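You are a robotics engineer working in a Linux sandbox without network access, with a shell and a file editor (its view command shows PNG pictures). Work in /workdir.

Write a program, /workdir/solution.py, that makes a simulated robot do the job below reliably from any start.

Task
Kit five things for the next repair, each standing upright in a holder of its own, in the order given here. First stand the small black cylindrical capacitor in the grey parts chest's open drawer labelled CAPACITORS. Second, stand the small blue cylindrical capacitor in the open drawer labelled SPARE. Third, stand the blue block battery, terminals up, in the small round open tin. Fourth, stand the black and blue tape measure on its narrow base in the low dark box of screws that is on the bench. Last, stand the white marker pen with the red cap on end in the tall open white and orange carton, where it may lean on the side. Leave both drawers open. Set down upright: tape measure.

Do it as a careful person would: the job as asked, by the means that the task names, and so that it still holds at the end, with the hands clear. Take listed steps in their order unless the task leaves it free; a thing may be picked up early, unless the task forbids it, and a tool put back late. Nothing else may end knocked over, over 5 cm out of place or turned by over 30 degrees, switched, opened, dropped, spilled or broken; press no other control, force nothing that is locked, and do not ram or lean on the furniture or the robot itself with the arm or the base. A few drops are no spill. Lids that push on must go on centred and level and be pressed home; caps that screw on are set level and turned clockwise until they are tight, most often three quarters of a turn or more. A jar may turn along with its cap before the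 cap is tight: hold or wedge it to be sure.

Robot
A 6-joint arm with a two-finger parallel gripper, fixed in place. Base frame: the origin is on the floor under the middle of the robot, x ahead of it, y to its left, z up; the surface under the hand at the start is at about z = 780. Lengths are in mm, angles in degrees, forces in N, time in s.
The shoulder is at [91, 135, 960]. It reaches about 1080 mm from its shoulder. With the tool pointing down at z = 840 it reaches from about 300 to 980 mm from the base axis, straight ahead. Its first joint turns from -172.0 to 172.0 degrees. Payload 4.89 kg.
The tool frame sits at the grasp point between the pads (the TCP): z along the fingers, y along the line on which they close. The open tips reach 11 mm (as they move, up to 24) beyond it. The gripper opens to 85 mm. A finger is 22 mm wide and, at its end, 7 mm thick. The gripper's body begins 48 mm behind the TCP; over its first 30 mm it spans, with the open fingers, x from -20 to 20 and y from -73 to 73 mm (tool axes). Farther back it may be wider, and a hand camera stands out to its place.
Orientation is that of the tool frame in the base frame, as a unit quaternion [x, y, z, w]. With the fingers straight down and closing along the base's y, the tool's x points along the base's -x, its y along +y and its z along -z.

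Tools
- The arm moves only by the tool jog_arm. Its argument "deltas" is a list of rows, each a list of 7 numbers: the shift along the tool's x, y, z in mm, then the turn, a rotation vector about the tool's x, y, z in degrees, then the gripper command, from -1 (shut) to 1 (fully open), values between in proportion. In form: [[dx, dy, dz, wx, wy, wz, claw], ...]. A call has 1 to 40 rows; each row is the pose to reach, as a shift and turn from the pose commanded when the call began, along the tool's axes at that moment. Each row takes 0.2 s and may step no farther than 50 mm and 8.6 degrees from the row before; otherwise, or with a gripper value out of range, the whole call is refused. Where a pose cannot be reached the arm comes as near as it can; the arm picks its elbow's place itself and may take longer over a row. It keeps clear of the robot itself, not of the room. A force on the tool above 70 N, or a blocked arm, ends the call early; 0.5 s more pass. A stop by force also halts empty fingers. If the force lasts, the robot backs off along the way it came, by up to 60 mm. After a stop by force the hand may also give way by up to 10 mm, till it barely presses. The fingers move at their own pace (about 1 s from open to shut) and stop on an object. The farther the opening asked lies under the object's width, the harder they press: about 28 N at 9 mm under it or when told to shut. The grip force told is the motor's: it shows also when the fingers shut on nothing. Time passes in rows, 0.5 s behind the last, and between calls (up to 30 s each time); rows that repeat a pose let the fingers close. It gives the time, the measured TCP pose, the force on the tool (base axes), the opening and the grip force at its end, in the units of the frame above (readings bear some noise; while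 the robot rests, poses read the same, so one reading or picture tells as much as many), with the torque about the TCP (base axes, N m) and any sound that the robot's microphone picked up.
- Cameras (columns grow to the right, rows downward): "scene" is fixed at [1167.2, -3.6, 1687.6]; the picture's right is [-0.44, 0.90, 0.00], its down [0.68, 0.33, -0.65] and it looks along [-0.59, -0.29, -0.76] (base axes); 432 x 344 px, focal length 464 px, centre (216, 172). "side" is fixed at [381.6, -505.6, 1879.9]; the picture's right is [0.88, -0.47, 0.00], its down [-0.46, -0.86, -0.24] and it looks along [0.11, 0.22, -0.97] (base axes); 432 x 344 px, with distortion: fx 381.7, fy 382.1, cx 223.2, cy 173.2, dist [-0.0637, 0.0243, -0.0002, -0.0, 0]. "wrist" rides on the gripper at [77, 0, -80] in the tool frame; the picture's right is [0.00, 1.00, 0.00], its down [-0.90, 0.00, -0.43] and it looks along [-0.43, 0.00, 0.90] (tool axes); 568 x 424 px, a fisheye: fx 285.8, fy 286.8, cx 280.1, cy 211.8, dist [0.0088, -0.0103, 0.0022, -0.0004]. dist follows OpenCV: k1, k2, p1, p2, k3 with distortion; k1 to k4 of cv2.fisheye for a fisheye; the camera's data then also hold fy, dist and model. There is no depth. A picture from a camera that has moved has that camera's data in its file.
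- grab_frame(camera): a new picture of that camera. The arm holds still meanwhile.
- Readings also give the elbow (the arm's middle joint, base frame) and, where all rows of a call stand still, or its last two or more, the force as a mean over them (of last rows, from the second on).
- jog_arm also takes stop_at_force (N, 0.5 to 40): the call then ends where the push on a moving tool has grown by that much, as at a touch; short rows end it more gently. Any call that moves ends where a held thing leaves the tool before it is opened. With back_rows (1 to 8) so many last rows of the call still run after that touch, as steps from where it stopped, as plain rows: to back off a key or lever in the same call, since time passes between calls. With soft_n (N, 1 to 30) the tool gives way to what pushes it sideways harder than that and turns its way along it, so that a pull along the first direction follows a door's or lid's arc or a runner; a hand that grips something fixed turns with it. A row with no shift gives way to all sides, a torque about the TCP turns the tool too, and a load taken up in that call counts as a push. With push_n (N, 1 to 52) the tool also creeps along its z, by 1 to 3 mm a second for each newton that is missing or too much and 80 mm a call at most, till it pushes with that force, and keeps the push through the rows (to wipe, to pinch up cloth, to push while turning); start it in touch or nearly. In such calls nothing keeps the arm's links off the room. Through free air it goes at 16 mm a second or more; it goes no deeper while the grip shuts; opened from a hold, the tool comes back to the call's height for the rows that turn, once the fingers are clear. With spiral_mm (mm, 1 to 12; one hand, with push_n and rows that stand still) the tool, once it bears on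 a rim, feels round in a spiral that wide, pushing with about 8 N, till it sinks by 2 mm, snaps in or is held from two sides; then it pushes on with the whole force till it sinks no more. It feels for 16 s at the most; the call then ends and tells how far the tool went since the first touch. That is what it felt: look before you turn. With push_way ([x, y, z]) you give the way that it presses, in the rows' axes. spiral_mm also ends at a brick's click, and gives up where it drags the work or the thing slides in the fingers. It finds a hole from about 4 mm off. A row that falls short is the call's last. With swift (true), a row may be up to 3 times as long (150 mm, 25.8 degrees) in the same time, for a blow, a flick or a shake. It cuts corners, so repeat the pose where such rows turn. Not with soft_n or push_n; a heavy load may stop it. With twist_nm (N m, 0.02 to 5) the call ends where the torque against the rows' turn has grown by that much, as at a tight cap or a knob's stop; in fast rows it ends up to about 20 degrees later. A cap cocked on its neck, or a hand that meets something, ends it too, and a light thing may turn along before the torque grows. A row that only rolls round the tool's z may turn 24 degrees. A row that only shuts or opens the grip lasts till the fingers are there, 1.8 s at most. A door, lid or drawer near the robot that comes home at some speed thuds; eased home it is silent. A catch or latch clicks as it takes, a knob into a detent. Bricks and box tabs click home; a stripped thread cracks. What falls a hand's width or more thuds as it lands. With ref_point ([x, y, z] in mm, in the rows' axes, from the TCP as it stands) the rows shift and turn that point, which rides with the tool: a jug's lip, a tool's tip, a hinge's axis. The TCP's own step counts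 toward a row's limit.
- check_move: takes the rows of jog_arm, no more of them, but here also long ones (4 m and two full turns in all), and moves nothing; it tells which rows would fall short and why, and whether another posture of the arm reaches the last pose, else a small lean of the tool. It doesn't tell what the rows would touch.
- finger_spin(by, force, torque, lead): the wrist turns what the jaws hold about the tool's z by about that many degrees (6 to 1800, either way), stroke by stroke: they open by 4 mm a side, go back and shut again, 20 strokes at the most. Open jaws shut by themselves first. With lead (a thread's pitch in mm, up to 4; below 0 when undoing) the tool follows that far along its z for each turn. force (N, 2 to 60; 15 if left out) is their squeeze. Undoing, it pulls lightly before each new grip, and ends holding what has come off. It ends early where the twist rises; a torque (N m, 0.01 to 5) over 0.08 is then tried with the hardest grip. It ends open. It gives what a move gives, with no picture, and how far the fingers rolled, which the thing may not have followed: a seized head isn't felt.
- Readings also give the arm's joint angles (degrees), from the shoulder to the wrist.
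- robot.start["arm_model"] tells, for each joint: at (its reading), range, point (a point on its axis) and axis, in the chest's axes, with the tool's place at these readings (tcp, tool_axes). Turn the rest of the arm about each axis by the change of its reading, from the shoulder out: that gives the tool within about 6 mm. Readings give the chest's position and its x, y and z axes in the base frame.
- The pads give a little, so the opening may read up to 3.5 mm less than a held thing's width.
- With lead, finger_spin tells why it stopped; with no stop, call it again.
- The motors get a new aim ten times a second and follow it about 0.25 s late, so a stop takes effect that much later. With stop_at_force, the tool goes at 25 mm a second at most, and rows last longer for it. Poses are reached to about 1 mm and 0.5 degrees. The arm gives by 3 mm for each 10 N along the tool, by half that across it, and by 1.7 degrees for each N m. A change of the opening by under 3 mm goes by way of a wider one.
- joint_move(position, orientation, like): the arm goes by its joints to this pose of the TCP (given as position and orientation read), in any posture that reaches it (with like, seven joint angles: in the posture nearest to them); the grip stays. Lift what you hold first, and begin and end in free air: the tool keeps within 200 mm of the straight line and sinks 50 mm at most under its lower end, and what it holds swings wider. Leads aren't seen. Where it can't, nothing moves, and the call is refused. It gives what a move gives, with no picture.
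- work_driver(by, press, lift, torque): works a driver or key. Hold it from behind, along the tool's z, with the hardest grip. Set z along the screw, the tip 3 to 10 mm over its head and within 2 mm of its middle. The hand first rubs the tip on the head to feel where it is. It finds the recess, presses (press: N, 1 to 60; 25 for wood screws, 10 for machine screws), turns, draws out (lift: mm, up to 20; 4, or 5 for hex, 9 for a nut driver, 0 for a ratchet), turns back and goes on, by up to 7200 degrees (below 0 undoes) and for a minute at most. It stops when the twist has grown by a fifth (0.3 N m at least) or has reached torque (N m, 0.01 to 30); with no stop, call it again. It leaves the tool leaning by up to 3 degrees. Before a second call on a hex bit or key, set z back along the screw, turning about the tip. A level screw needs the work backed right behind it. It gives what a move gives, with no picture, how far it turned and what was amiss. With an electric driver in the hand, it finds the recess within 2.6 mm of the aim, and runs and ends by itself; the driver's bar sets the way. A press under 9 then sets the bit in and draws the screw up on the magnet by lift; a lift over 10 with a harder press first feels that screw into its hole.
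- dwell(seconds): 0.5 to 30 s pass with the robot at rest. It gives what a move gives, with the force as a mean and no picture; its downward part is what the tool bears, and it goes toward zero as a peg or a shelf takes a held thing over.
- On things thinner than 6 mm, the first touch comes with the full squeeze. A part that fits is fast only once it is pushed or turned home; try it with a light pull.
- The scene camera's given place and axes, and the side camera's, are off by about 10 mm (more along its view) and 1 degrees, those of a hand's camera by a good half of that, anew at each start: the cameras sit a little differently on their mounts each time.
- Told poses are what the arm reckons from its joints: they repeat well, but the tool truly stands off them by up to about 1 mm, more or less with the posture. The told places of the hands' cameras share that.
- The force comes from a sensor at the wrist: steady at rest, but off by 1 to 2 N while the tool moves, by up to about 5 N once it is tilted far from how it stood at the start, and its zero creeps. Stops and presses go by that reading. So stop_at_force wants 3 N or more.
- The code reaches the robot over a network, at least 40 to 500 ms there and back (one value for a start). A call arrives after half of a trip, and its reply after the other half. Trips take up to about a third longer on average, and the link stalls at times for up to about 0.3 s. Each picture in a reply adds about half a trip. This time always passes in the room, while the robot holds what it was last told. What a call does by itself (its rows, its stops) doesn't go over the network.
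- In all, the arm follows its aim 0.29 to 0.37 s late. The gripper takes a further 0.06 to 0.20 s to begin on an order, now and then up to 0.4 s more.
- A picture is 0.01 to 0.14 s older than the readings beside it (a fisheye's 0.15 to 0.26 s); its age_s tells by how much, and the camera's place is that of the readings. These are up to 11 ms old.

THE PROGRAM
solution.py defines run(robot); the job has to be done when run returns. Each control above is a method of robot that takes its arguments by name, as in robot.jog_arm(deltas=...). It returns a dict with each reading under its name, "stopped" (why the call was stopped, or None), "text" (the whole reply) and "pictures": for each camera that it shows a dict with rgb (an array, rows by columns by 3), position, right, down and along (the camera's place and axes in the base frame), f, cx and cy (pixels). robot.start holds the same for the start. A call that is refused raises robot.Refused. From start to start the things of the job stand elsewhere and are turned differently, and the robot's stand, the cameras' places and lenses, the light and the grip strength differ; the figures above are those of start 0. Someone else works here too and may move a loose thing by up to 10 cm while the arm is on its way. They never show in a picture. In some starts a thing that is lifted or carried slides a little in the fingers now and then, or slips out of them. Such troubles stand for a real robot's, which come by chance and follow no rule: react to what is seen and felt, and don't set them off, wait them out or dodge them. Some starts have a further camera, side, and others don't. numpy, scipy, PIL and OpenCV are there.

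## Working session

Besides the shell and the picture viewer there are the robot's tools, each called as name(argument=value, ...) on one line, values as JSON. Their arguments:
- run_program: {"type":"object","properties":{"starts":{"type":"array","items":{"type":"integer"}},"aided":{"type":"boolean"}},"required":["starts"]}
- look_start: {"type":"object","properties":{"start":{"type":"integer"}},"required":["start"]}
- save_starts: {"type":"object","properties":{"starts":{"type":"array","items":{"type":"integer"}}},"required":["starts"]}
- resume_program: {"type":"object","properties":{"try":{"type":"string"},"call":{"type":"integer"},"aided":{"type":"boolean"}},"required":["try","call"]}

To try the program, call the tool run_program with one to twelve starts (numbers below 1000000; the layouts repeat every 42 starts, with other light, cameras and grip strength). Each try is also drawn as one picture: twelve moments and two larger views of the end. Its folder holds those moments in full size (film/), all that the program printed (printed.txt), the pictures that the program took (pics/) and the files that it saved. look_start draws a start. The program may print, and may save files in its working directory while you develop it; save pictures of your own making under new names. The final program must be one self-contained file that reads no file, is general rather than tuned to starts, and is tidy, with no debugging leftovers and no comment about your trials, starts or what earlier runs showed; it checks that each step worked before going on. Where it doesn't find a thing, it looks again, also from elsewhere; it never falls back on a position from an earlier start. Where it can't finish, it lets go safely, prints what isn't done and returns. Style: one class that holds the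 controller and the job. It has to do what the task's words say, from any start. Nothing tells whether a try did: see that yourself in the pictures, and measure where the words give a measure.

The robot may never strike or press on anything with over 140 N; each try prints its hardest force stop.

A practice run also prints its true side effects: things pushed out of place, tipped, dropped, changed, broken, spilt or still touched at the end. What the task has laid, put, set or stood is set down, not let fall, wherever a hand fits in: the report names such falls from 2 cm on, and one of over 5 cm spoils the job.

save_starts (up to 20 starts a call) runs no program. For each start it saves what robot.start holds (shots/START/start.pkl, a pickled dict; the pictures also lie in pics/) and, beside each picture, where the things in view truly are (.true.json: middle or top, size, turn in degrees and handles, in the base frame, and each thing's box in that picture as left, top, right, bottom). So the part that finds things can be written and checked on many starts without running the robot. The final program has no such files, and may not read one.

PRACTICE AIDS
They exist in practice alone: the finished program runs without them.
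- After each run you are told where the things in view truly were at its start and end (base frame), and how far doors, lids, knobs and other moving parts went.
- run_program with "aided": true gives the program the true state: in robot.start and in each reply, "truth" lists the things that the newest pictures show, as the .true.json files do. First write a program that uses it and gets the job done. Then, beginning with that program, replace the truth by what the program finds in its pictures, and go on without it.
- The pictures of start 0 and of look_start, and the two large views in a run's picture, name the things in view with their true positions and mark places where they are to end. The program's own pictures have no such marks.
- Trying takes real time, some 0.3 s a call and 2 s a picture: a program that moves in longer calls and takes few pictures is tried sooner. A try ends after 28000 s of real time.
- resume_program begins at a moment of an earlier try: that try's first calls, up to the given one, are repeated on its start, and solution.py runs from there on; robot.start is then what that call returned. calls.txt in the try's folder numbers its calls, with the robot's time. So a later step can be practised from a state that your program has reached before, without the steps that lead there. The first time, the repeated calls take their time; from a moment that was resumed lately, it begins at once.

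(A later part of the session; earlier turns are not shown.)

```bash
cd /workdir && sed -n 420,820p src/core.py
```

```text
        rows, columns = np.indices(least.shape)
        view.seen = np.float32(np.hypot(columns - picture['cx'], rows - picture['cy']) < 1.04 * picture['f'])
        inner, tip = opening / 2, self.tip(opening)
        limbs = ([(13, inner - 1.5, tip + 2), (13, inner + 9, tip + 2), (15, inner - 1.5, tip - 50),
                  (16, inner + 33, tip - 48)],
                 [(18, inner + 8, tip - 36), (18, inner + 36, tip - 44), (22, 68, -75), (22, 0, -60)])
        hidden = [np.array([(i * x, side * y, z) for x, y, z in limb for i in (-1, 1)])
                  for limb in limbs for side in (-1, 1)]
        for corners in hidden + ([self.load.cloud] if self.load else []):
            points = np.linspace(corners[:, None], corners[None], 4).reshape(-1, 3) @ self.axes(pose).T + pose[:3]
            cv2.fillConvexPoly(view.seen, cv2.convexHull(np.int32(self.project(view, points))), 0)
        return view

    @staticmethod
    def project(view, points):
        """The pixels at which the fisheye sees the points."""
        ray = (points - view.eye) @ view.axes
        radius = np.hypot(ray[..., 0], ray[..., 1]) + 1e-9
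        angle = np.arctan2(radius, ray[..., 2])
        scale = angle * np.polyval(view.lens, angle ** 2) / radius
        return view.centre + view.focal * ray[..., :2] * scale[..., None]

    @staticmethod
    def rays(view, pixels):
        """The directions of the pixels, in the camera's frame."""
        flat = (pixels - view.centre) / view.focal
        angle = radius = np.linalg.norm(flat, axis=1, keepdims=True) + 1e-9
        for _ in range(6):
            angle = radius / np.polyval(view.lens, angle ** 2)
        return np.hstack([flat / radius * np.sin(angle), np.cos(angle)])

    @staticmethod
    def sample(image, pixels):
        where = np.float32(pixels).reshape(-1, pixels.shape[-2], 2)
        return cv2.remap(image, where, None, cv2.INTER_LINEAR).reshape(pixels.shape[:-1])

    def least_ink(self, views, points):
        """The least ink that any view shows at the points; 1 where none sees them."""
        ink = np.ones(points.shape[:-1], np.float32)
        for view in views:
            pixels = self.project(view, points)
            ink = np.minimum(ink, np.where(self.sample(view.seen, pixels) > 0.99, self.sample(view.ink, pixels), 1))
        return ink

    def calibrate(self, views):
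        """Finds how the camera sits on its mount, so that the rays to matching features meet."""
        sift, matcher, features = cv2.SIFT_create(contrastThreshold=0.02), cv2.BFMatcher(), []
        for view in views:
            keys, codes = sift.detectAndCompute(view.grey, cv2.erode(np.uint8(view.seen), np.ones((25, 25), np.uint8)))
            features.append((self.rays(view, np.array([key.pt for key in keys])), codes))
        pairs = [(i, j, features[i][0][best.queryIdx], features[j][0][best.trainIdx])
                 for i in range(len(views)) for j in range(i) if np.linalg.norm(views[i].eye - views[j].eye) > 30
                 for best, second in matcher.knnMatch(features[i][1], features[j][1], k=2)
                 if best.distance < 0.75 * second.distance]
        if len(pairs) < 100:
            raise RuntimeError('the pictures have too little in common to set up the camera')
        first, second, rays1, rays2 = map(np.array, zip(*pairs))
        eyes, axes = np.array([view.eye for view in views]), np.array([view.axes for view in views])

        def misses(unknown):
            jitter = unknown[6:].reshape(-1, 6)
            eye = eyes + axes @ unknown[:3] + jitter[:, :3]
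            turn = axes @ Rotation.from_rotvec(unknown[3:6] + jitter[:, 3:], degrees=True).as_matrix()
            base = eye[second] - eye[first]
            ray1, ray2 = np.einsum('nij,nj->ni', turn[first], rays1), np.einsum('nij,nj->ni', turn[second], rays2)
            normal1, normal2 = np.cross(base, ray1), np.cross(base, ray2)
            return views[0].focal[0] * (normal1 * ray2).sum(1) / np.sqrt((normal1 ** 2 + normal2 ** 2).sum(1))

        spread = np.r_[7, 7, 10, [0.7] * 3, np.tile([0.5] * 3 + [0.17] * 3, len(views))]
        unknown = np.zeros(len(spread))
        for scale in (6, 4, 2, 1, 0.6, 0.5, 0.5):
            miss = misses(unknown)
            weight = (np.abs(miss) < 5 * scale) / np.hypot(scale, miss)
            slope = np.array([(misses(unknown + step) - miss) * weight / 1e-3 for step in 1e-3 * np.eye(len(spread))])
            unknown -= np.linalg.solve(slope @ slope.T + np.diag(spread ** -2.0),
                                       slope @ (miss * weight) + unknown / spread ** 2)
        self.mount += unknown[:6]

    # Finding things by their outlines

    def outline(self, view, points):
        """Points round the silhouette of a convex part that the view sees, their pixels and outward normals."""
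        ray = (points - view.eye) @ view.axes
        if ray[:, 2].min() < 10:
            return None
        corners = cv2.convexHull(np.float32(ray[:, :2] / ray[:, 2:]), returnPoints=False).ravel()
        ring = points[np.r_[corners, corners[0]]]
        run = np.r_[0, np.cumsum(np.linalg.norm(np.diff(self.project(view, ring), axis=0), axis=1))]
        stops = (np.arange(48) + 0.5) / 48 * run[-1]
        rim, ahead = (np.stack([np.interp(at, run, column) for column in ring.T], 1) for at in (stops, stops + 0.05))
        pixels = self.project(view, rim)
        along = self.project(view, ahead) - pixels
        normals = along[:, ::-1] * [1, -1] / (np.linalg.norm(along, axis=1, keepdims=True) + 1e-9)
        seen = self.sample(view.seen, pixels) > 0.99
        if seen.sum() < 12:
            return None
        return Record(view=view, points=rim[seen], pixels=pixels[seen], normals=normals[seen], middle=pixels.mean(0))

    def outlines(self, views, parts):
        return [line for view in views for part in parts if (line := self.outline(view, part))]

    def contrast(self, line, cue, reach):
        """The fall of a cue outward across an outline, at half-pixel offsets from it, and its value outside."""
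        offsets = np.arange(-reach - 1.5, reach + 1.6, 0.5)[:, None]
        cut = self.sample(getattr(line.view, cue), line.pixels[:, None] + line.normals[:, None] * offsets)
        outside = (cut[:, 4:-2] + cut[:, 5:-1] + cut[:, 6:]) / 3
        return (cut[:, :-6] + cut[:, 1:-5] + cut[:, 2:-4]) / 3 - outside, outside

    def fit(self, thing, views, spans):
        """Shifts and turns a thing until its outlines lie on the edges in the views."""
        swing = 0 if thing.round else 115 / np.linalg.norm(thing.size[:2])
        reach = 24
        for span in spans:
            lines = self.outlines(views, [self.world(part, thing.place) for part in thing.shape.parts])
            if not lines:
                return
            edges = np.clip(np.vstack([self.contrast(line, thing.shape.cue, reach)[0] for line in lines]), -0.1, 0.4)
            slopes = np.vstack([np.stack([
                ((self.project(line.view, line.points + nudge) - line.pixels) * line.normals).sum(1)
                for nudge in ([1, 0, 0], [0, 1, 0], np.cross(np.radians(UP), line.points - thing.place[:3]))], 1)
                for line in lines])
            steps = np.linspace(-span, span, 9)
            changes = np.array(np.meshgrid(steps, steps, np.unique(steps * swing))).reshape(3, -1)
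            columns = np.clip(2 * (slopes @ changes + reach), 0, 4 * reach)
            where = np.dstack([columns, np.indices(columns.shape)[0]])
            thing.place[[0, 1, 3]] += changes[:, self.sample(edges, where).mean(0).argmax()]

    def mean_inside(self, lines, cue):
        """The mean of a cue within the outlines."""
        total = count = 0
        for line in lines:
            pixels = line.middle + np.array([0.3, 0.55, 0.8])[:, None, None] * (line.pixels - line.middle)
            seen = self.sample(line.view.seen, pixels) + 1e-3
            total, count = total + (self.sample(getattr(line.view, cue), pixels) * seen).sum(), count + seen.sum()
        return total / count

    def score(self, thing, views):
        """From 0 to 1: the share of a thing's outlines that lies on edges, less for each wrong colour."""
        shape = thing.shape
        main, *others = (self.outlines(views, [self.world(part, thing.place)]) for part in shape.parts)
        if not main:
            return 0.0
        shares = []
        for line in sum(others, main):
            pixel = np.linalg.norm(line.points - line.view.eye, axis=1).mean() / line.view.focal[0]
            fall, outside = self.contrast(line, shape.cue, max(1, round(2 * shape.slack / pixel) / 2))
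            shares += list(np.clip((fall / (0.16 * np.clip(1.1 - outside, 0.45, 1))).max(1), -0.3, 1))
        colour = np.array([self.mean_inside(main, cue) for cue in ('dark', 'blue', 'red')])
        wrong = np.abs(colour - np.clip(colour, *shape.tones.T)).sum()
        if shape.white is not None and (white := self.outlines(views, [self.world(shape.white, thing.place)])):
            wrong += max(self.mean_inside(white, 'ink') - 0.42, 0)
        return max(np.mean(shares), 0) * max(1 - wrong / 0.25, 0)

    def proposals(self, shape, views, points, allowed):
        """The places on a 2 mm grid where edges and colour, seen from above, best match a shape."""
        cue = ('dark', 'blue', 'red')[np.argmax(shape.tones[:, 0] * [1, 2, 2])]
        fields = []
        for level in shape.levels:
            total = np.zeros((4, *points.shape[:2]), np.float32)
            for view in views:
                pixels = self.project(view, points + level * UP)
                down, across = np.gradient(cv2.GaussianBlur(self.sample(getattr(view, shape.cue), pixels), (0, 0), 0.7))
                norm = np.hypot(down, across) + 0.07
                seen = self.sample(view.seen, pixels) > 0.99
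                total += np.array([across / norm, down / norm, self.sample(getattr(view, cue), pixels), seen]) * seen
            fields.append(total[:3] / np.maximum(total[3], 1))
        half = int(np.linalg.norm(shape.size[:2]) / 4) + 3
        best, turns = np.zeros(allowed.shape, np.float32), np.zeros(allowed.shape)
        for turn in range(0, shape.period or 1, 6):
            edge, tones = 0, []
            for level, field in zip(shape.levels, fields):
                for part in shape.parts:
                    section = self.world(part[np.abs(part[:, 2] - level) < 0.5], [0, 0, 0, turn])[:, :2]
                    mask = np.zeros((2 * half + 1,) * 2, np.float32)
                    cv2.fillConvexPoly(mask, cv2.convexHull(np.int32(8 * section + 16 * half)), 1, shift=4)
                    down, across = np.gradient(mask)
                    edge += (cv2.filter2D(field[0], -1, across) + cv2.filter2D(field[1], -1, down)
                             ) / np.hypot(down, across).sum()
                    tones.append(cv2.filter2D(field[2], -1, mask / mask.sum()))
            match = edge * np.minimum(np.mean(tones, axis=0), 0.45) * allowed
            turns[match > best] = turn
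            best = np.maximum(best, match)
        way = points[0, 1] - points[0, 0]
        places = []
        while len(places) < 16 and best.max() > 0:
            cell = np.unravel_index(best.argmax(), best.shape)
            places.append(np.r_[points[cell], math.degrees(math.atan2(way[1], way[0])) + turns[cell]])
            cv2.circle(best, (int(cell[1]), int(cell[0])), max(5, int(shape.size[1] / 10)), 0, -1)
        return places

    def sightings(self, name, rests, views, points, skip=()):
        """Places on a grid, off the known things, where a thing may be, with their scores, the best first."""
        known = [other for other in self.obstacles(skip)
                 if other.shape and not other.missed and abs(other.place[2] - points[0, 0, 2]) < 20]

        def vacant(spots):
            return np.all([np.ones(spots.shape[:-1])] + [self.beside(other, spots) > 3 for other in known], axis=0)

        found = []
        for rest in rests:
            for place in self.proposals(self.shapes[name][rest], views, points, vacant(points)):
                thing = self.thing(name, rest, place)
                self.fit(thing, views, (5, 4, 2, 0.6))
                lines = self.outlines(views, [self.world(part, thing.place) for part in thing.shape.parts])
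                seen = sum(len(line.points) for line in lines) / len(thing.shape.parts)
                thing.score = self.score(thing, views) * min(seen / 38, 1) * vacant(thing.place[:3])
                found.append(thing)
        return sorted(found, key=lambda thing: -thing.score)

    def around(self, point, radius):
        return self.grid(np.r_[point[:3], self.bench.place[3]], (radius, radius), 2)

    def rests(self, thing):
        """The ways in which a thing may be resting by now."""
        return [rest for rest, shape in self.shapes[thing.name].items()
                if shape.levels and (thing.name in dict(STEPS) or rest == thing.rest)]

    def confirm(self, thing, views):
        """Refines a thing's place in new views, and tells whether it is still there.

        The more often a search has found the thing unmoved, the poorer the match may be.
        """
        same = self.thing(thing.name, thing.rest, thing.place)
        self.fit(same, views, (4, 1.5, 0.5))
        score = self.score(same, views)
        rival = self.best_sighting(thing, views, [self.around(thing.place, 45 if score > 0.7 else STRAY + 10)])
        if score + 0.25 * thing.steady < max(0.45, rival.score - 0.12):
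            return False
        thing.missed = False
        if score > 0.45:
            thing.place = same.place
        return True

    def shows(self, view, points, cue):
        """The share of a convex part's silhouette that has a clear colour."""
        mask = np.zeros_like(view.seen)
        cv2.fillConvexPoly(mask, cv2.convexHull(np.int32(self.project(view, points))), 1)
        mask *= view.seen
        return (mask * (getattr(view, cue) > 0.4)).sum() / (mask.sum() + 1)

    # The survey

    def find_bench(self, views):
        """Finds the straight edge of the white bench top that faces the robot."""
        points = self.grid([550, 0, BENCH, 0], (500, 800), 4)
        white = np.uint8(self.least_ink(views, points) < 0.3)
        white = cv2.morphologyEx(white, cv2.MORPH_OPEN, np.ones((7, 7), np.uint8))
        count, labels = cv2.connectedComponents(white)
        patches = [patch for label in range(1, count) if len(patch := points[labels == label]) > 5000]
        if not patches:
            raise RuntimeError('no bench in sight')
        top = min(patches, key=lambda patch: np.linalg.norm(patch, axis=1).min())

        def edge_length(yaw):
            depth = top @ self.heading(yaw)
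            return (depth < depth.min() + 16).sum() * (depth.min() > 150)

        yaw = max(np.arange(-100, 100, 0.5), key=edge_length)
        depth, along, _ = self.local(top, np.array([0, 0, 0, yaw])).T
        front = depth.min()
        first, last = along.min() - 10, min(along.max() + 10, math.sqrt(950 ** 2 - front ** 2))
        middle = self.world([front + STRIP / 2, (first + last) / 2, BENCH], [0, 0, 0, yaw])
        self.bench = Record(place=np.r_[middle, yaw], length=last - first)

    def station(self, along, depth, height, turn, tilt, roll):
        """A pose over the bench, by the distances from its right end and from its front edge."""
        point = self.world([depth - STRIP / 2, along - self.bench.length / 2, height], self.bench.place)
        return np.r_[point, self.bench.place[3] + turn, tilt, roll]

    def visit(self, alongs, stations):
        """Pictures from those stations that the arm reaches."""
        return [self.shoot() for along, station in zip(alongs, stations) if self.peer([self.station(along, *station)])]

    def sweep(self, shift=0):
        """Pictures of the whole front strip, from many sides."""
        return self.visit(np.linspace(self.bench.length - 280, 110, len(STATIONS)), np.roll(STATIONS, shift, axis=0))

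    def survey(self):
        """Finds the bench, sets up the camera, and finds the drawers, the things and their holders."""
        shots = []
        for bearing in (-60, -25, 10):
            self.travel(np.r_[480 * self.heading(bearing) + (BENCH + 380) * UP, bearing, -15, 0])
            shots.append(self.shoot())
        self.find_bench([self.view(*shot) for shot in shots])
        shots += self.sweep()
        back = self.visit(180 + np.array([-70, 70, 0]), BACK_STATIONS)
        self.calibrate([self.view(*shot) for shot in shots + back])
        front, alongs = [self.view(*shot) for shot in shots], list(np.arange(330, self.bench.length, 150))
        while not self.find_drawers(back := [self.view(*shot) for shot in back]):
            if not alongs:
                raise RuntimeError('the two open drawers were not found')
            back = self.visit(alongs.pop(0) + np.array([-70, 70, 0]), BACK_STATIONS)
        free = np.uint8(self.least_ink(front + back, self.strip(4)) < 0.35)
        self.bench.room = 4 * cv2.distanceTransform(np.pad(free, 1), cv2.DIST_L2, 5)[1:-1, 1:-1]
        self.bench.corner = self.local(self.strip(4)[0, 0], self.bench.place)[:2]
        shifts = [3, 5]
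        while missing := self.find_loose(front):
            if not shifts:
                raise RuntimeError('not found: ' + ', '.join(missing))
            front += [self.view(*shot) for shot in self.sweep(shifts.pop())]
        self.first = Record(views=front + back, things=[self.thing(thing.name, thing.rest, thing.place)
                                                        for thing in self.obstacles() if thing.shape])

    def find_loose(self, views):
        """Finds the loose things, the surest first and the doubtful ones up close, and names those still missing."""
        def search(name):
            return self.sightings(name, ['side' if name == 'marker' else 'up'], views, self.strip(2))

        def apart(thing, others):
            return all(self.beside(other, thing.place[:3]) > 3 and self.beside(thing, other.place[:3]) > 3
                       for other in others if other.shape)

        names = [name for step in STEPS for name in step if name not in self.things]
        for lead in sorted((lead for name in names for lead in search(name)[:1]), key=lambda lead: -lead.score):
            sure = lead.score > 0.85 and apart(lead, self.obstacles())
            tried, best = [], lead if sure else Record(score=0.0)
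            for thing in [] if sure else search(lead.name):
                if best.score < 0.8 and len(tried) < 3 and thing.score > 0.4 and apart(thing, self.obstacles() + tried):
                    tried.append(thing)
                    best = max(best, self.inspect(thing, thing.place, STRAY + 10), key=lambda sighting: sighting.score)
            if best.score > 0.6:
                self.things[best.name] = best
        return [name for name in names if name not in self.things]

    def find_drawers(self, views):
        """Finds the chest's top and the knobs that stand out from it, and reads the labels over them."""
        if not views:
            return False
        inward = self.bench.place[3]
        ahead = np.mean([view.eye for view in views], axis=0) + 330 * self.heading(inward)
        chests = self.sightings('chest', ['up'], views, self.around(np.r_[ahead[:2], BENCH], 260))
        if not chests or chests[0].score < 0.45:
            return False
        chest = chests[0]
        yaw = chest.place[3] = inward + self.wrap(chest.place[3] - inward, 180)
        front = np.r_[self.world([-200, 0, 0], chest.place), yaw]
        knobs = []
        for knob in self.sightings('knob', ['up'], views, self.grid(front, (40, 130), 2)):
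            if knob.score > 0.55 and all(np.linalg.norm(knob.place[:2] - other.place[:2]) > 70 for other in knobs):
                knobs.append(knob)
        if len(knobs) < 2:
            return False
        places = [np.r_[self.world([66, 0, 0], np.r_[knob.place[:3], yaw]), yaw] for knob in knobs[:2]]
        short, long = sorted(places, key=lambda place: self.word_length(views[:2], place))
        self.things['chest'] = self.fixture(chest.place, chest.size)
        for name, place in (('SPARE', short), ('CAPACITORS', long)):
            self.things[name] = self.fixture(place, (140, 88, DRAWER_FLOOR))
            for x, y, length, width in ((-58, 0, 24, 88), (0, -43, 100, 3), (0, 43, 100, 3)):
                wall = np.r_[self.world([x, y, 0], place), yaw]
                self.things[name, 'wall', y] = self.fixture(wall, (length, width, DRAWER_RIM))
        for side in (-1, 1):
            behind = np.r_[self.world([-30, side * 680, 0], chest.place), yaw]
            self.things['back of the bench', side] = self.fixture(behind, (440, 1000, 230))
        return True

    def word_length(self, views, drawer):
        """The length of the word on a drawer's label, as a multiple of its height."""
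        view = min(views, key=lambda view: abs(self.local(view.eye, drawer)[1]))
        across, up = np.meshgrid(np.arange(-34, 34, 0.5), np.arange(142, 158, 0.5))
        label = self.sample(view.ink, self.project(view, self.world(np.dstack([0 * up - 50, across, up]), drawer)))
        strokes = label - cv2.morphologyEx(label, cv2.MORPH_OPEN, np.ones((1, 15), np.uint8))
        moments = cv2.moments(np.float32(strokes > 0.35 * np.percentile(strokes, 99)))
        return math.sqrt(moments['mu20'] / (moments['mu02'] + 1e-9))

    # Looking again

    def look_round(self, point, yaws, back=50):
        """Views of a point on the bench with the camera on the given headings, as far as the arm reaches."""
        stances = ((back, back / 9), (50, 0), (0, 0), (100, 15), (-40, -20), (170, 25))
        return [self.look() for yaw in yaws if self.peer(
            np.r_[point[:2] - off * self.heading(yaw)[:2], point[2] + 190 - min(off, 130) / 3, yaw, tilt, 0]
            for off, tilt in stances)]

    def inspect(self, thing, point, radius):
        """The best sighting of a thing round a point, or in a drawer near it, from three sides; with the views."""
        near = np.r_[point[:2], BENCH]
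        yaws = self.bearing(near) + np.array([-110, -15, 80])
        views = self.look_round(near, yaws if self.pose[3] < yaws[1] else yaws[::-1])
        grounds = [self.around(near, radius)]
        for drawer in (self.things['SPARE'], self.things['CAPACITORS']):
            if 'capacitor' in thing.name and self.beside(drawer, near) < 60:
                grounds.append(self.grid(drawer.place + [0, 0, DRAWER_FLOOR, 0], (52, 44), 2))
        best = self.best_sighting(thing, views, grounds)
        best.views = views
        return best

    def seek(self, thing):
        """Finds a thing anew, round its last place and, if it may have rolled, all over; tells whether it did."""
        if not self.load:
            self.grip = 85.0
        rolls = thing.name in dict(STEPS)
        best = self.inspect(thing, thing.place, 170 if rolls else STRAY + 15)
        if best.score < 0.7:
            lead = thing
            if rolls:
                grounds = [self.around(np.r_[thing.place[:2], BENCH], 280), self.strip(2)]
                lead = self.best_sighting(thing, best.views + [self.view(*shot) for shot in self.sweep()], grounds)
            if lead is thing or lead.score > 0.4:
                best = max(best, self.inspect(thing, lead.place, STRAY + 15), key=lambda sighting: sighting.score)
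        unmoved = best.score > 0 and best.rest == thing.rest and np.linalg.norm(best.place[:3] - thing.place[:3]) < 3
        found, steady = best.score > (0.35 if unmoved else 0.55), (thing.steady + 1) * unmoved
```

```bash
cd /workdir && sed -n 820,1200p src/core.py
```

```text
        found, steady = best.score > (0.35 if unmoved else 0.55), (thing.steady + 1) * unmoved
        if found:
            vars(thing).update(vars(best))
            if thing.rest in ('side', 'edge') and thing.name != 'marker':
                self.face_top(thing)
        thing.missed, thing.found, thing.steady = False, self.reading['time_s'], steady
        return found

    def best_sighting(self, thing, views, grounds):
        """The best place for a thing on some grids. Look-alikes, which the survey showed already, count for less."""
        found = [sighting for ground in grounds
                 for sighting in self.sightings(thing.name, self.rests(thing), views, ground, [thing])]
        for sighting in found:
            if sighting.score > 0.3 and all(self.beside(old, sighting.place[:3]) > sighting.size[0] / 2
                                            for old in self.first.things):
                sighting.score -= 1.5 * max(self.score(sighting, self.first.views) - 0.35, 0)
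        return max(found, key=lambda sighting: sighting.score, default=Record(score=0.0))

    def find_strays(self, point):
        """Finds anew the things near a point that were missed, and names them."""
        strays = [thing for thing in self.obstacles() if thing.missed and self.beside(thing, point[:3]) < 300]
        for thing in strays:
            self.seek(thing)
        return [thing.name for thing in strays]

    def mind_neighbours(self):
        """Before the hand goes down: has the move replanned if a thing near it was missed."""
        if strays := self.find_strays(self.pose):
            raise InterruptedError(f'the {strays[0]} seemed to have moved')

    def face_top(self, thing):
        """Looks at a fallen thing from all sides and turns its heading away from its foot, the plainer end."""
        views = self.look_round(thing.place, self.yaws(thing.place, 90, thing.place[3]), 130)
        views = [view for view in views if self.score(thing, [view]) > 0.35]
        best = self.best_sighting(thing, views, [self.around(thing.place, 40)])
        if best.score > 0.55:
            vars(thing).update(vars(best))
        if thing.rest != 'up' and thing.shape.period == 180:
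            lead = self.plainness(thing, views, 1) - self.plainness(thing, views, -1)
            thing.place[3] += 180 * (lead > 0)
            thing.unclear = abs(lead) < 0.1

    def plainness(self, thing, views, end):
        """How evenly dark or blue one end face of a lying thing is against the bench, in the views that face it."""
        length, width, height = thing.size
        across, up = np.meshgrid(*[np.linspace(-0.27, 0.27, 9)] * 2)
        face = np.dstack([0 * up + end * length / 2, across * width, (up + 0.5) * height])
        marks = []
        for view in views:
            same = self.thing(thing.name, thing.rest, thing.place)
            self.fit(same, [view], (2, 0.6))
            line = self.outline(view, self.world(same.shape.parts[0], same.place))
            if line and end * self.local(view.eye, same.place)[0] > length / 2 + 0.3 * (view.eye[2] - same.place[2]):
                pixels = self.project(view, self.world(face, same.place))
                grey, bench = self.sample(view.grey, pixels), self.sample(view.grey, line.pixels + 5 * line.normals)
                marks.append(self.sample(view.blue, pixels).mean() - np.median(grey) / (np.median(bench) + 1)
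                             - grey.std() / (grey.mean() + 1))
        return np.mean(marks) if marks else thing.shape.tones[1, 0] - 0.47

    # Grasping

    def grasps(self, thing, plain=False):
        """The best way to take a thing so that it can be stood up, or if plain just so that it can be shifted."""
        leaning, options = thing.rest != 'up' and not plain, []
        for aim, yaw, lean, span, cost in self.leaning_ways(thing) if leaning else self.top_ways(thing, plain):
            lopsided = max(span - max(thing.size[:2]), 0)
            for spare, tight in ((20, 0), (10, 5)):
                option = Record(aim=aim, turn=yaw - thing.place[3], lean=np.array(lean), width=span, leaning=leaning,
                                opening=min(span + lopsided + spare, 85),
                                cost=cost + tight + 2 * lopsided + abs(yaw - self.bench.place[3]) / 60)
                option.pose = self.grasp_pose(thing, option)
                options.append(option)
        return self.choose(options, lambda option: option.opening, [thing], least=-3 if plain else 1.5)

    def leaning_ways(self, thing):
        """Aim, heading, tilt and roll, span and cost of the grasps from which a quarter turn raises a lying thing."""
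        length, width, _ = thing.size
        marker = thing.name == 'marker'
        along = 49 if marker else max(10, length / 2.6) - length / 2
        for yaw in self.yaws(thing.place, 180 if marker else 360, thing.place[3]):
            end = math.copysign(1, math.cos(math.radians(yaw - thing.place[3])))
            for tilt, cost in ((-45, 0), (-38, 2), (-52, 2)) if marker else ((-52, 0), (-57, 1)):
                yield [end * along, 0, 2 + 11 * math.sin(math.radians(-tilt))], yaw, (tilt, 0), width, cost

    def top_ways(self, thing, plain):
        """Aim, heading, tilt and roll, span and cost of the grasps from above."""
        length, width, height = thing.size
        lying = thing.rest != 'up'
        depth = max(3, height - 20) if lying else GRIP_HEIGHT[thing.name]
        end_to_end = self.shapes[thing.name]['up'].size[2] if lying else length
        step = 10 if thing.round else 90 if plain and end_to_end < 75 else 180
        leans = ((0, 0), (-15, 0), (15, 0), (-30, 0), (30, 0), (0, -12), (0, 12))
        for tilt, roll in leans if plain else [(self.drawer_tilt(thing), 0)]:
            for yaw in self.yaws(thing.place, step, thing.place[3]):
                span = width if abs(self.wrap(yaw - thing.place[3], 180)) < 45 else end_to_end
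                for along in (0, -length / 4, length / 4) if lying and span == width else (0,):
                    yield ([along, 0, depth + math.hypot(tilt, roll) / 5], yaw, (tilt, roll), span,
                           abs(tilt) / 6 + 2.5 * abs(roll) + 4 * bool(along))

    def grasp_pose(self, thing, grasp):
        """The pose at which the shut fingertips meet a grasp's aim."""
        pose = np.r_[self.world(grasp.aim, thing.place), thing.place[3] + grasp.turn, grasp.lean]
        pose[:3] -= self.axes(pose)[:, 2] * self.tip(grasp.width)
        return pose

    def drawer_tilt(self, thing):
        """The least outward tilt with which the hand reaches over a thing's holder, if that is a drawer."""
        drawer = self.things[dict(STEPS)[thing.name]]
        if drawer.shape:
            return 0
        spot = self.world([-8, 0, 240], drawer.place)
        for tilt in range(0, 30, 5):
            if self.reaches(np.r_[spot, drawer.place[3], tilt, 0]):
                return tilt
        raise RuntimeError('the drawer is out of reach')

    def pick(self, thing, grasp):
        """Takes hold of a thing, checking on the way down that it and its neighbours are where they were."""
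        self.grip = grasp.opening
        self.travel(grasp.pose)
        views = [self.look()]
        if not self.confirm(thing, views):
            raise InterruptedError(f'the {thing.name} is not where it was')
        self.mind_neighbours()
        pose = self.grasp_pose(thing, grasp)
        self.move(self.at_height(pose, self.pose[2]))
        if self.creep(pose[2] + 50):
            raise InterruptedError('something is in the way of the hand')
        self.move(self.pose)
        views.append(self.look())
        if not self.confirm(thing, views[1:]):
            raise InterruptedError(f'the {thing.name} is not where it was')
        self.mind_neighbours()
        self.fit(thing, views, (1.5, 0.5))
        pose = self.grasp_pose(thing, grasp)
        self.move(self.at_height(pose, self.pose[2]))
        if self.creep(pose[2]):
            if self.pose[2] > pose[2] + 5:
                raise InterruptedError('something is in the way of the fingers')
            self.move(self.at_height(self.pose, self.pose[2] + 1.5))
        self.set_grip(0)
        if not -5 < self.reading['opening'] - grasp.width < 5:
            self.set_grip(grasp.opening)
            raise InterruptedError(f'the fingers did not close on the {thing.name}')
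        self.load = self.held(thing, grasp, self.pose, self.reading['opening'])
        self.move(self.at_height(self.pose, self.pose[2] + 25), pace=0.3)

    def held(self, thing, grasp, pose, opening):
        """A thing as the load of the hand at a pose: its underside, its foot and points on it, in the tool frame.

        tries: how often it may fail to go in before it is put down and taken anew.
        """
        length, width, height = thing.size
        body = [point + [x, 0, 0] for x in np.linspace(-length / 2, length / 2, 2 + int(length / 20))
                for point in self.block(0, width, 0, height)]
        end = math.copysign(length / 2, -grasp.aim[0] if thing.name == 'marker' else -1)
        points = (self.world([[0, 0, 0], [end, 0, height / 2], *body], thing.place) - pose[:3]) @ self.axes(pose)
        points[:, 1] -= points[0, 1]
        return Record(thing=thing, grasp=grasp, width=opening, underside=points[0], foot=points[1],
                      cloud=np.unique(points[2:], axis=0), tries=3)

    # Setting down

    def placing(self, spot, yaw, raised, cost=0.0):
        """The option that sets the load on a spot, either as it was found or raised onto its foot."""
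        load = self.load
        pose = np.r_[spot[:3], yaw, load.grasp.lean + [90 * raised, 0]]
        pose[:3] -= self.axes(pose) @ (load.foot if raised else load.underside)
        return Record(pose=pose, spot=np.array(spot[:3]), cost=cost + abs(yaw - self.pose[3]) / 60)

    def carry(self, goal):
        """Takes the load to above a pose, low and over empty bench away from the edges, turning it on the way."""
        start, end = (pose[:2] + (self.axes(pose) @ self.load.cloud.mean(0))[:2] for pose in (self.pose, goal))
        stops = np.vstack([self.strip(30).reshape(-1, 3)[:, :2], start, end])
        costs, turn = 0, min(2 * np.abs(goal - self.pose)[3:].sum(), 100)
        for point, weight in ((start, 1.0), (end, 1.5)):
            line = np.insert(np.linspace(stops, point, 16, axis=1), 2, BENCH, axis=2)
            inland = (self.local(line, self.bench.place)[..., :2] - self.bench.corner).min(-1)
            risk = np.exp(-np.maximum(self.room(line), 0) / 30) + 2 * np.exp(-np.maximum(inland, 0) / 60)
            costs = costs + weight * np.linalg.norm(stops - point, axis=1) * (0.12 + risk.mean(1)) + turn * risk[:, 0]
        for stop in stops[np.argsort(costs)]:
            poses = self.route(self.pose + np.r_[stop - start, 0, 0, 0, 0], goal + np.r_[stop - end, 0, 0, 0, 0], goal)
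            if self.reachable(poses):
                self.move(*poses, pace=0.6)
                return
        raise RuntimeError(f'there is no way to carry the {self.load.thing.name}')

    def lower(self, option, rest, ease, spare):
        """Feels the load down onto its spot, lets go and draws the hand up."""
        load, z = self.load, option.pose[2]
        self.move(self.at_height(option.pose, self.pose[2]))
        touched = self.creep(z + 14, 5, 5) or self.creep(z - 8, 1.2, 4)
        if not touched or self.pose[2] > z + SLIDE + 1:
            load.tries -= 1
            raise InterruptedError(f'the {load.thing.name} did not come down on its place')
        if ease:
            self.move(self.at_height(self.pose, self.pose[2] + ease))
        self.load = None
        place = np.r_[option.spot, self.pose[3] - load.grasp.turn]
        vars(load.thing).update(vars(self.thing(load.thing.name, rest, place)))
        self.set_grip(load.grasp.width + spare)
        low = self.pose[2]
        if self.creep(low + 30):
            self.creep(low)
            self.set_grip(load.grasp.width + spare / 2)
            if self.creep(low + 30):
                raise RuntimeError('the fingers are caught')
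        self.move(self.at_height(self.pose, low + 75), pace=0.4)

    def put_down(self, raised, accept=None):
        """Sets the load on a free spot of the bench, as it was found or raised onto its foot."""
        spots = self.strip(40).reshape(-1, 3)
        costs = np.linalg.norm(spots[:, :2] - self.pose[:2], axis=1) / 50 - np.minimum(self.room(spots), 90) / 5
        roomy = self.room(spots) > self.load.thing.size[0] / 2 + 15
        options = [self.placing(spots[i], yaw, raised, costs[i])
                   for i in np.argsort(costs + 99 * ~roomy)[:min(roomy.sum(), 20)] for yaw in self.yaws(spots[i], 30)]
        option = self.choose(options, lambda _: self.load.width + 20, accept=accept)
        if option is None:
            raise RuntimeError('there is no free spot on the bench')
        self.carry(option.pose)
        self.look()
        self.mind_neighbours()
        try:
            self.lower(option, 'up' if raised else self.load.thing.rest, 0, 14)
        except InterruptedError:
            cell = (self.local(option.spot, self.bench.place)[:2] - self.bench.corner) / 4
            cv2.circle(self.bench.room, tuple(map(int, cell)), 16, 0, -1)
            raise

    def handy(self, option):
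        """Whether the empty hand could take the load for the job from where an option sets it down."""
        load, thing = self.load, self.load.thing
        self.load, place = None, thing.place
        grasps = []
        for error in (-5, 0, 5):
            thing.place = np.r_[option.spot, option.pose[3] - load.grasp.turn + error]
            grasps.append(self.grasps(thing))
        self.load, thing.place = load, place
        return all(grasp and grasp.gap > 5 for grasp in grasps)

    def berth(self, holder):
        """The best option that stands the load in its holder."""
        if holder.shape:
            floor, skip = [0, 0, 2.5], [holder]
            yaws = self.yaws(holder.place, holder.shape.period or 10, holder.place[3])
        else:
            floor, skip, yaws = [-8, 0, DRAWER_FLOOR], list(self.things.values()), [holder.place[3]]
        options = [self.placing(self.world(floor, holder.place), yaw, self.load.grasp.leaning) for yaw in yaws]
        return self.choose(options, lambda _: self.load.width + 6, skip, least=-6)

    def put_in(self, holder):
        """Stands the load in its holder."""
        load, option = self.load, self.berth(holder)
        if option is None:
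            raise RuntimeError('the hand has no room at the holder')
        self.carry(option.pose)
        if holder.shape:
            before = holder.place.copy()
            self.expect(holder)
            option = self.placing(self.world(self.local(option.spot, before), holder.place),
                                  option.pose[3] + holder.place[3] - before[3], load.grasp.leaning)
            if holder.size[2] > 100:
                self.move(self.at_height(option.pose, self.pose[2]))
                if self.creep(option.pose[2] + holder.size[2] - 25, 5, 5):
                    load.tries = 0
                    raise InterruptedError(f'the {load.thing.name} met the rim')
                self.expect(holder)
        self.lower(option, 'up', *RELEASE.get(load.thing.name, (0, 7)))

    def expect(self, holder):
        """Looks whether a loose holder and its neighbours are still in place, and finds them anew if not."""
        self.move(self.pose)
        if not self.confirm(holder, [self.look()]):
            holder.missed = True
            self.creep(self.pose[2] + 40, force=20)
            self.seek(holder)
            raise InterruptedError(f'the {holder.name} is not where it was')
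        self.mind_neighbours()

    def stands_in_drawer(self, thing):
        """Looks from two sides, if need be, whether a thing stands where it was set down."""
        turned = next((pose for yaw in (25, -25) if self.reaches(pose := self.pose + [0, 0, 0, yaw, 0, 0])),
                      self.pose)
        for pose in (self.pose, turned):
            self.travel(pose)
            best = self.best_sighting(thing, [self.look()], [self.around(thing.place, 30)])
            if best.score > 0.45 and best.rest == 'up':
                return True
            self.grip = 85.0
        return False

    def stands_in_holder(self, thing, holder):
        """Finds a loose holder anew and looks whether the thing's colour shows in it."""
        filled = self.things[holder.name] = self.thing(holder.name, 'filled', holder.place)
        del self.things[thing.name]
        views = filled.views if self.seek(filled) else []
        self.things[thing.name] = thing
        cue, least = TELLTALE[thing.name]
        shapes = self.shapes[thing.name]
        inside = self.world(shapes.get('stowed', shapes['up']).parts[0], filled.place)
        if sum(self.shows(view, inside, cue) - least for view in views) > 0:
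            return True
        holder.place = filled.place
        self.things[holder.name] = holder
        return False

    # The job

    def stow(self, thing, holder):
        """One step of the job: gets a thing to stand in its holder, from wherever it is."""
        known, shifted = True, False
        for _ in range(20):
            try:
                if not self.load:
                    if not known and not self.seek(thing):
                        if holder.shape and self.stands_in_holder(thing, holder):
                            return
                        raise RuntimeError(f'the {thing.name} is nowhere to be seen')
                    self.find_strays(thing.place)
                    known = False
                    grasp = None if thing.unclear and not shifted else self.grasps(thing)
                    handy = grasp is not None
                    grasp = grasp or self.grasps(thing, plain=True)
                    if grasp is None:
                        raise RuntimeError(f'the hand has no room at the {thing.name}')
                    self.pick(thing, grasp)
                if not handy:
                    unclear = thing.unclear
                    self.put_down(False, self.handy)
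                    known, shifted = not unclear, True
                elif self.load.tries < 1:
                    self.put_down(False)
                elif grasp.leaning and thing.name != 'marker':
                    self.put_down(True)
                else:
                    self.put_in(holder)
                    if self.stands_in_holder(thing, holder) if holder.shape else self.stands_in_drawer(thing):
                        return
            except InterruptedError as trouble:
                print(f'Trying again: {trouble}.')
                self.creep(self.pose[2] + 30, force=20)
        raise RuntimeError(f'the {thing.name} would not go in')

    def withdraw(self):
        """Sets down whatever is still in the hand, on a free spot or else straight below, and takes the hand clear."""
        for attempt in range(4):
            try:
                if self.load and attempt < 2:
                    self.put_down(False)
                elif self.load:
                    self.creep(BENCH, 3, 4)
                    width, self.load = self.load.width, None
                    self.set_grip(width + 7)
                self.travel(self.home)
                return
            except (InterruptedError, RuntimeError, self.robot.Refused) as trouble:
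                print(f'While withdrawing: {trouble}.')

    def run(self):
        """Does the steps in their order, as far as they can be done, and ends with the hand empty and clear."""
        left = list(STEPS)
        try:
            self.survey()
            while left:
                self.stow(*(self.things[name] for name in left[0]))
                del self.things[left[0][0]]
                print('Done: {} in {}.'.format(*left.pop(0)))
        except Exception as trouble:
            print(f'Stopped: {trouble}. Not done: ' + '; '.join(f'{thing} in {holder}' for thing, holder in left) + '.')
        self.withdraw()


def run(robot):
    Kitter(robot).run()
```

```bash
cd /workdir && cat data2.py && python3 data2.py runs/033_start40 3 0.8 16-24
```

```text
import sys; sys.path.insert(0,'/workdir/src')
from core import *
import pickle,glob
np.set_printoptions(suppress=True, precision=2, linewidth=190)
def load(d):
    D=pickle.load(open(d+'/log2.pkl','rb'))
    k=Kitter(Record(start=D['start']));k.mount=D['mount'];k.bench=D['bench'] and Record(**D['bench'])
    for e in D['log']: e['pic']['rgb']=cv2.imdecode(e['pic']['rgb'],1)
    return k,D['log']
def view(k,e):
    k.load=Record(cloud=e['cloud'],thing=None) if e['cloud'] is not None else None
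    v=k.view(e['pic'],e['pose'],e['opening']);k.load=None
    return v
def restore(k,e):
    k.things={n:(k.thing(n,r,p) if r else k.fixture(p,s)) for n,(r,p,s) in e['things'].items()};k.pose=e['pose'].copy()
if __name__=='__main__':
    d,cols,scale=sys.argv[1],int(sys.argv[2]),float(sys.argv[3]);k,L=load(d);ims=[]
    for a in sys.argv[4:]:
        r=[int(x) for x in a.split('-')]
        for i in range(r[0],min(r[-1]+1,len(L))):
            im=cv2.resize(L[i]['pic']['rgb'][...,::-1],None,fx=scale,fy=scale,interpolation=cv2.INTER_AREA if scale<1 else cv2.INTER_CUBIC)
            cv2.putText(im,f"{i} {L[i]['tag'][-24:]}",(4,14),0,.45,(0,255,255),1);ims.append(im)
    while len(ims)%cols: ims.append(ims[0]*0)
    cv2.imwrite('/workdir/v/a.png',np.vstack([np.hstack(ims[i:i+cols]) for i in range(0,len(ims),cols)]))
```

View /workdir/v/a.png

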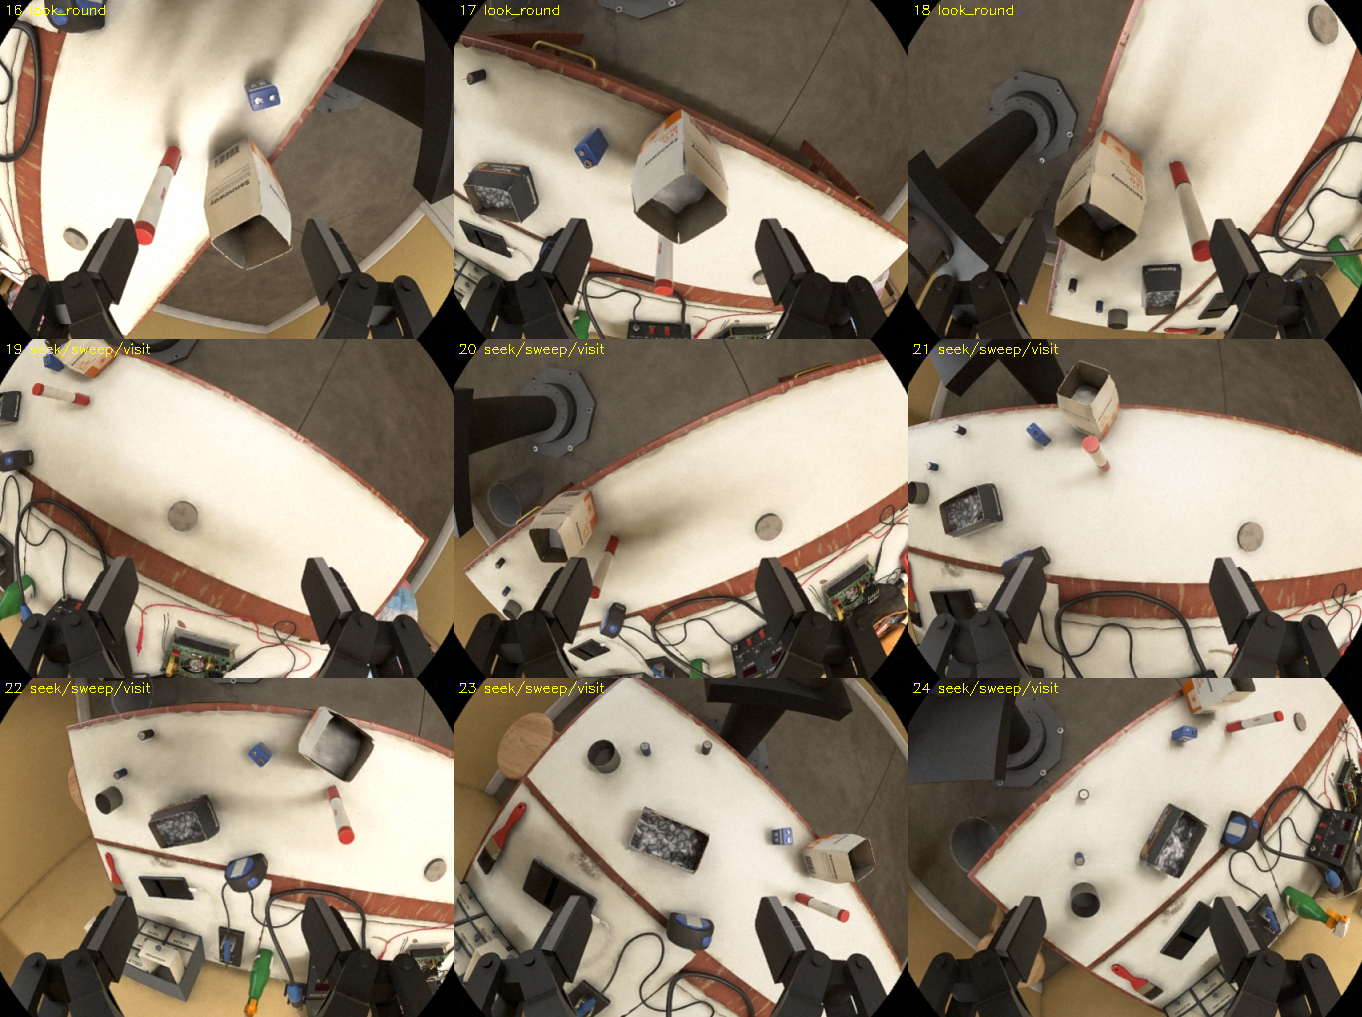

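```bash
cd /workdir && grep -v '^$' runs/033_start170/printed.txt | cut -c1-200 | sed -n '/FUMBLED/,$p' | head -60; cat ed.py; cat build.sh
```

```text
Trying again: the marker FUMBLED at 0.97, [ 689. -132. 1065.], 1 from goal.
    t90.1 stow creep [ 688.5 -132.4 1095.4 -116.1   44.8   -0. ] off [-0.2  0.1  0. ] F [0.8, 0.4, 3.0] w 32.8  
    t92.8 look_round peer [ 708.6 -106.8  953.6 -123.4    5.7   -0. ] off [0.3 0.1 0.2] F [0.1, 0.6, 0.4] w 85.3  
  PIC 16 look_round
  WATCH carton 0.00!
    t97.1 look_round peer [ 636.7 -124.6  953.1  -28.5    5.7   -0. ] off [-0.   0.1 -0.3] F [-0.1, 0.1, -0.4] w 85.3  
  PIC 17 look_round
  WATCH screw_b 0.98 carton 0.00!
    t101.3 look_round peer [ 660.7 -194.7  953.2   66.5    5.5   -0. ] off [-0.2 -0.3 -0.1] F [-0.6, 0.4, -0.3] w 85.3  
  PIC 18 look_round
  WATCH carton 0.00!
  SEE marker 3 up [ 683. -145.  -44.] 0.80 | up [ 688. -133.  -44.] 0.53 | up [835. -69. -44.] 0.20
  BEST marker up [ 683. -145.  -44.] 0.80 old 0.00
SOUGHT marker up [ 683.2 -144.6  780.   -44.5] 0.80 ERR [ 1.2 -0.6] 0.0 tilt 90 [682.0, -144.0, 850.0]
    t104.0 look_round peer [ 660.7 -193.4  953.1   66.6    5.5   -0. ] off [-0.1  0.  -0.3] F [-0.6, 0.3, -0.1] w 85.3  
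  PIC 19 look_round
  WATCH 
    t108.3 look_round peer [ 636.9 -123.8  953.2  -28.5    5.6    0. ] off [ 0.2  0.1 -0.1] F [-0.3, -0.3, 0.4] w 85.3  
  PIC 20 look_round
  WATCH screw_b 0.90
    t112.5 look_round peer [ 708.1 -105.8  953.5 -123.2    5.6    0. ] off [-0.   0.   0.2] F [-0.1, 0.3, 0.5] w 85.3  
  PIC 21 look_round
  WATCH carton 0.00!
  SEE carton 3 up [ 708. -258.  -35.] 0.34 | up [ 533. -166.    4.] 0.33 | up [ 669. -172.  -25.] 0.30
  BEST carton up [ 708. -258.  -35.] 0.34 old 0.00
    t114.2 look_round peer [ 708.1 -105.8  953.5 -123.4    5.6    0. ] off [-0.   0.   0.2] F [0.3, 0.3, 0.2] w 85.3  
  PIC 22 look_round
  WATCH carton 0.00!
    t118.5 look_round peer [ 636.8 -123.7  953.   -28.5    5.6   -0.1] off [ 0.1  0.2 -0.4] F [-0.3, -0.1, 0.2] w 85.3  
  PIC 23 look_round
  WATCH screw_b 0.92
    t122.8 look_round peer [ 660.9 -193.5  953.4   66.7    5.6    0. ] off [ 0.1 -0.   0. ] F [-0.3, 0.0, -0.1] w 85.3  
  PIC 24 look_round
  WATCH 
  SEE carton 3 up [ 533. -169.    5.] 0.34 | up [ 545. -150.  -23.] 0.30 | up [ 708. -258.  -35.] 0.27
  BEST carton up [ 533. -169.    5.] 0.34 old 0.00
SOUGHT carton up [ 680.6 -147.6  780.   -26.2] 0.97 NOT FOUND [682.0, -146.0, 839.0]
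PICK marker up [ 683.2 -144.6  922.4  -44.5    0.     0. ] 38.0 gap -0.5
    t129.0 move move [ 683.2 -144.4  958.3  -44.4    0.     0.1] off [ 0.   0.3 -0. ] F [0.1, 0.1, 0.1] w 37.6  
  PIC 25 pick
  WATCH screw_b 0.95 carton 0.11
  SEE marker 1 side [ 714. -160.  -43.] 0.60 | side [ 703. -119.  281.] 0.18 | side [ 708. -118.  276.] 0.17
  BEST marker side [ 714. -160.  -43.] 0.60 old 0.00
  CONFIRM marker True 0.99 by [ 0.6 -0.6  0. ] ERR [ 1.8 -1.2] 0.0 tilt 90
    t131.0 move move [ 683.6 -145.4  958.3  -44.4    0.     0.1] off [-0.2 -0.1 -0.1] F [-0.1, 0.2, 0.0] w 37.6  
    t132.3 pick creep [ 683.8 -145.7  972.6  -44.4    0.1    0.2] off [ 0.1 -0.4  0.2] F [-0.3, 0.2, 0.0] w 37.6  
    t133.6 move move [ 683.8 -145.9  972.6  -44.3    0.1    0.2] off [ 0.  -0.1 -0.1] F [0.3, 0.2, -0.1] w 37.6  
  PIC 26 pick
  WATCH screw_b 0.95 carton 0.30
  SEE marker 1 side [ 714. -162.  -40.] 0.54 | side [ 681. -213.   42.] 0.16 | side [ 714. -115.  267.] 0.13
  BEST marker side [ 714. -162.  -40.] 0.54 old 0.00
  CONFIRM marker True 0.72 by [ 1. -1.  0.] ERR [ 2.8 -2.2] 0.0 tilt 90
    t135.6 move move [ 684.7 -145.8  972.6  -44.7   -0.2   -0.2] off [-0.2  0.4  0.1] F [-0.3, -0.1, 0.5] w 37.6  
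    t138.5 pick creep [ 684.9 -145.8  923.   -44.8   -0.3   -0.3] off [0.2 0.1 0.6] F [-0.2, 0.4, 3.1] w 38.0  
    t140.3 pick set_grip [ 685.  -145.8  923.9  -44.9   -0.3   -0.3] off [ 0.2 -0.1  0.9] F [-1.1, 0.4, 7.0] w 18.1  
    t142.2 move move [ 685.1 -145.9  948.1  -44.9   -0.3   -0.3] off [ 0.1 -0.  -0.8] F [-0.1, -0.3, -0.3] w 18.1  
    t148.7 move move [763.6 -51.9 954.5 -30.    0.2   0.1] off [-0.1  0.1 -0.4] F [0.1, -0.4, -0.2] w 18.1  
  PIC 27 put_down
  WATCH carton 0.53
LOWER marker [763.7 -52.1 923.9 -30.    0.    0. ]
class Ed:
    def __init__(s,f='/workdir/src/core.py'): s.f=f;s.s=open(f).read()
    def rep(s,a,b):
        assert s.s.count(a)==1,(s.s.count(a),a);s.s=s.s.replace(a,b)
    def fun(s,name,new):
        import re
        m=re.search(r'(    @staticmethod\n)?    def %s\(.*?\n(?=\n    (def |@|# )|\n\ndef )'%name,s.s,re.S);assert m,name
        s.s=s.s[:m.start()]+new.strip('\n')+'\n'+s.s[m.end():] if new.strip() else s.s[:m.start()]+s.s[m.end()+1:]
    def __enter__(s): return s
    def __exit__(s,*a):
        if a[0] is None: open(s.f,'w').write(s.s)
#!/bin/bash
# ./build.sh [python config line]  -> development build;  ./build.sh final -> the program alone
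cd /workdir
if [ "$1" = final ]; then cp src/core.py solution.py; else cat src/core.py src/tail.py | sed "s/^#CONFIG/$1/" > solution.py; fi
python3 -m py_compile solution.py && wc -l solution.py
```

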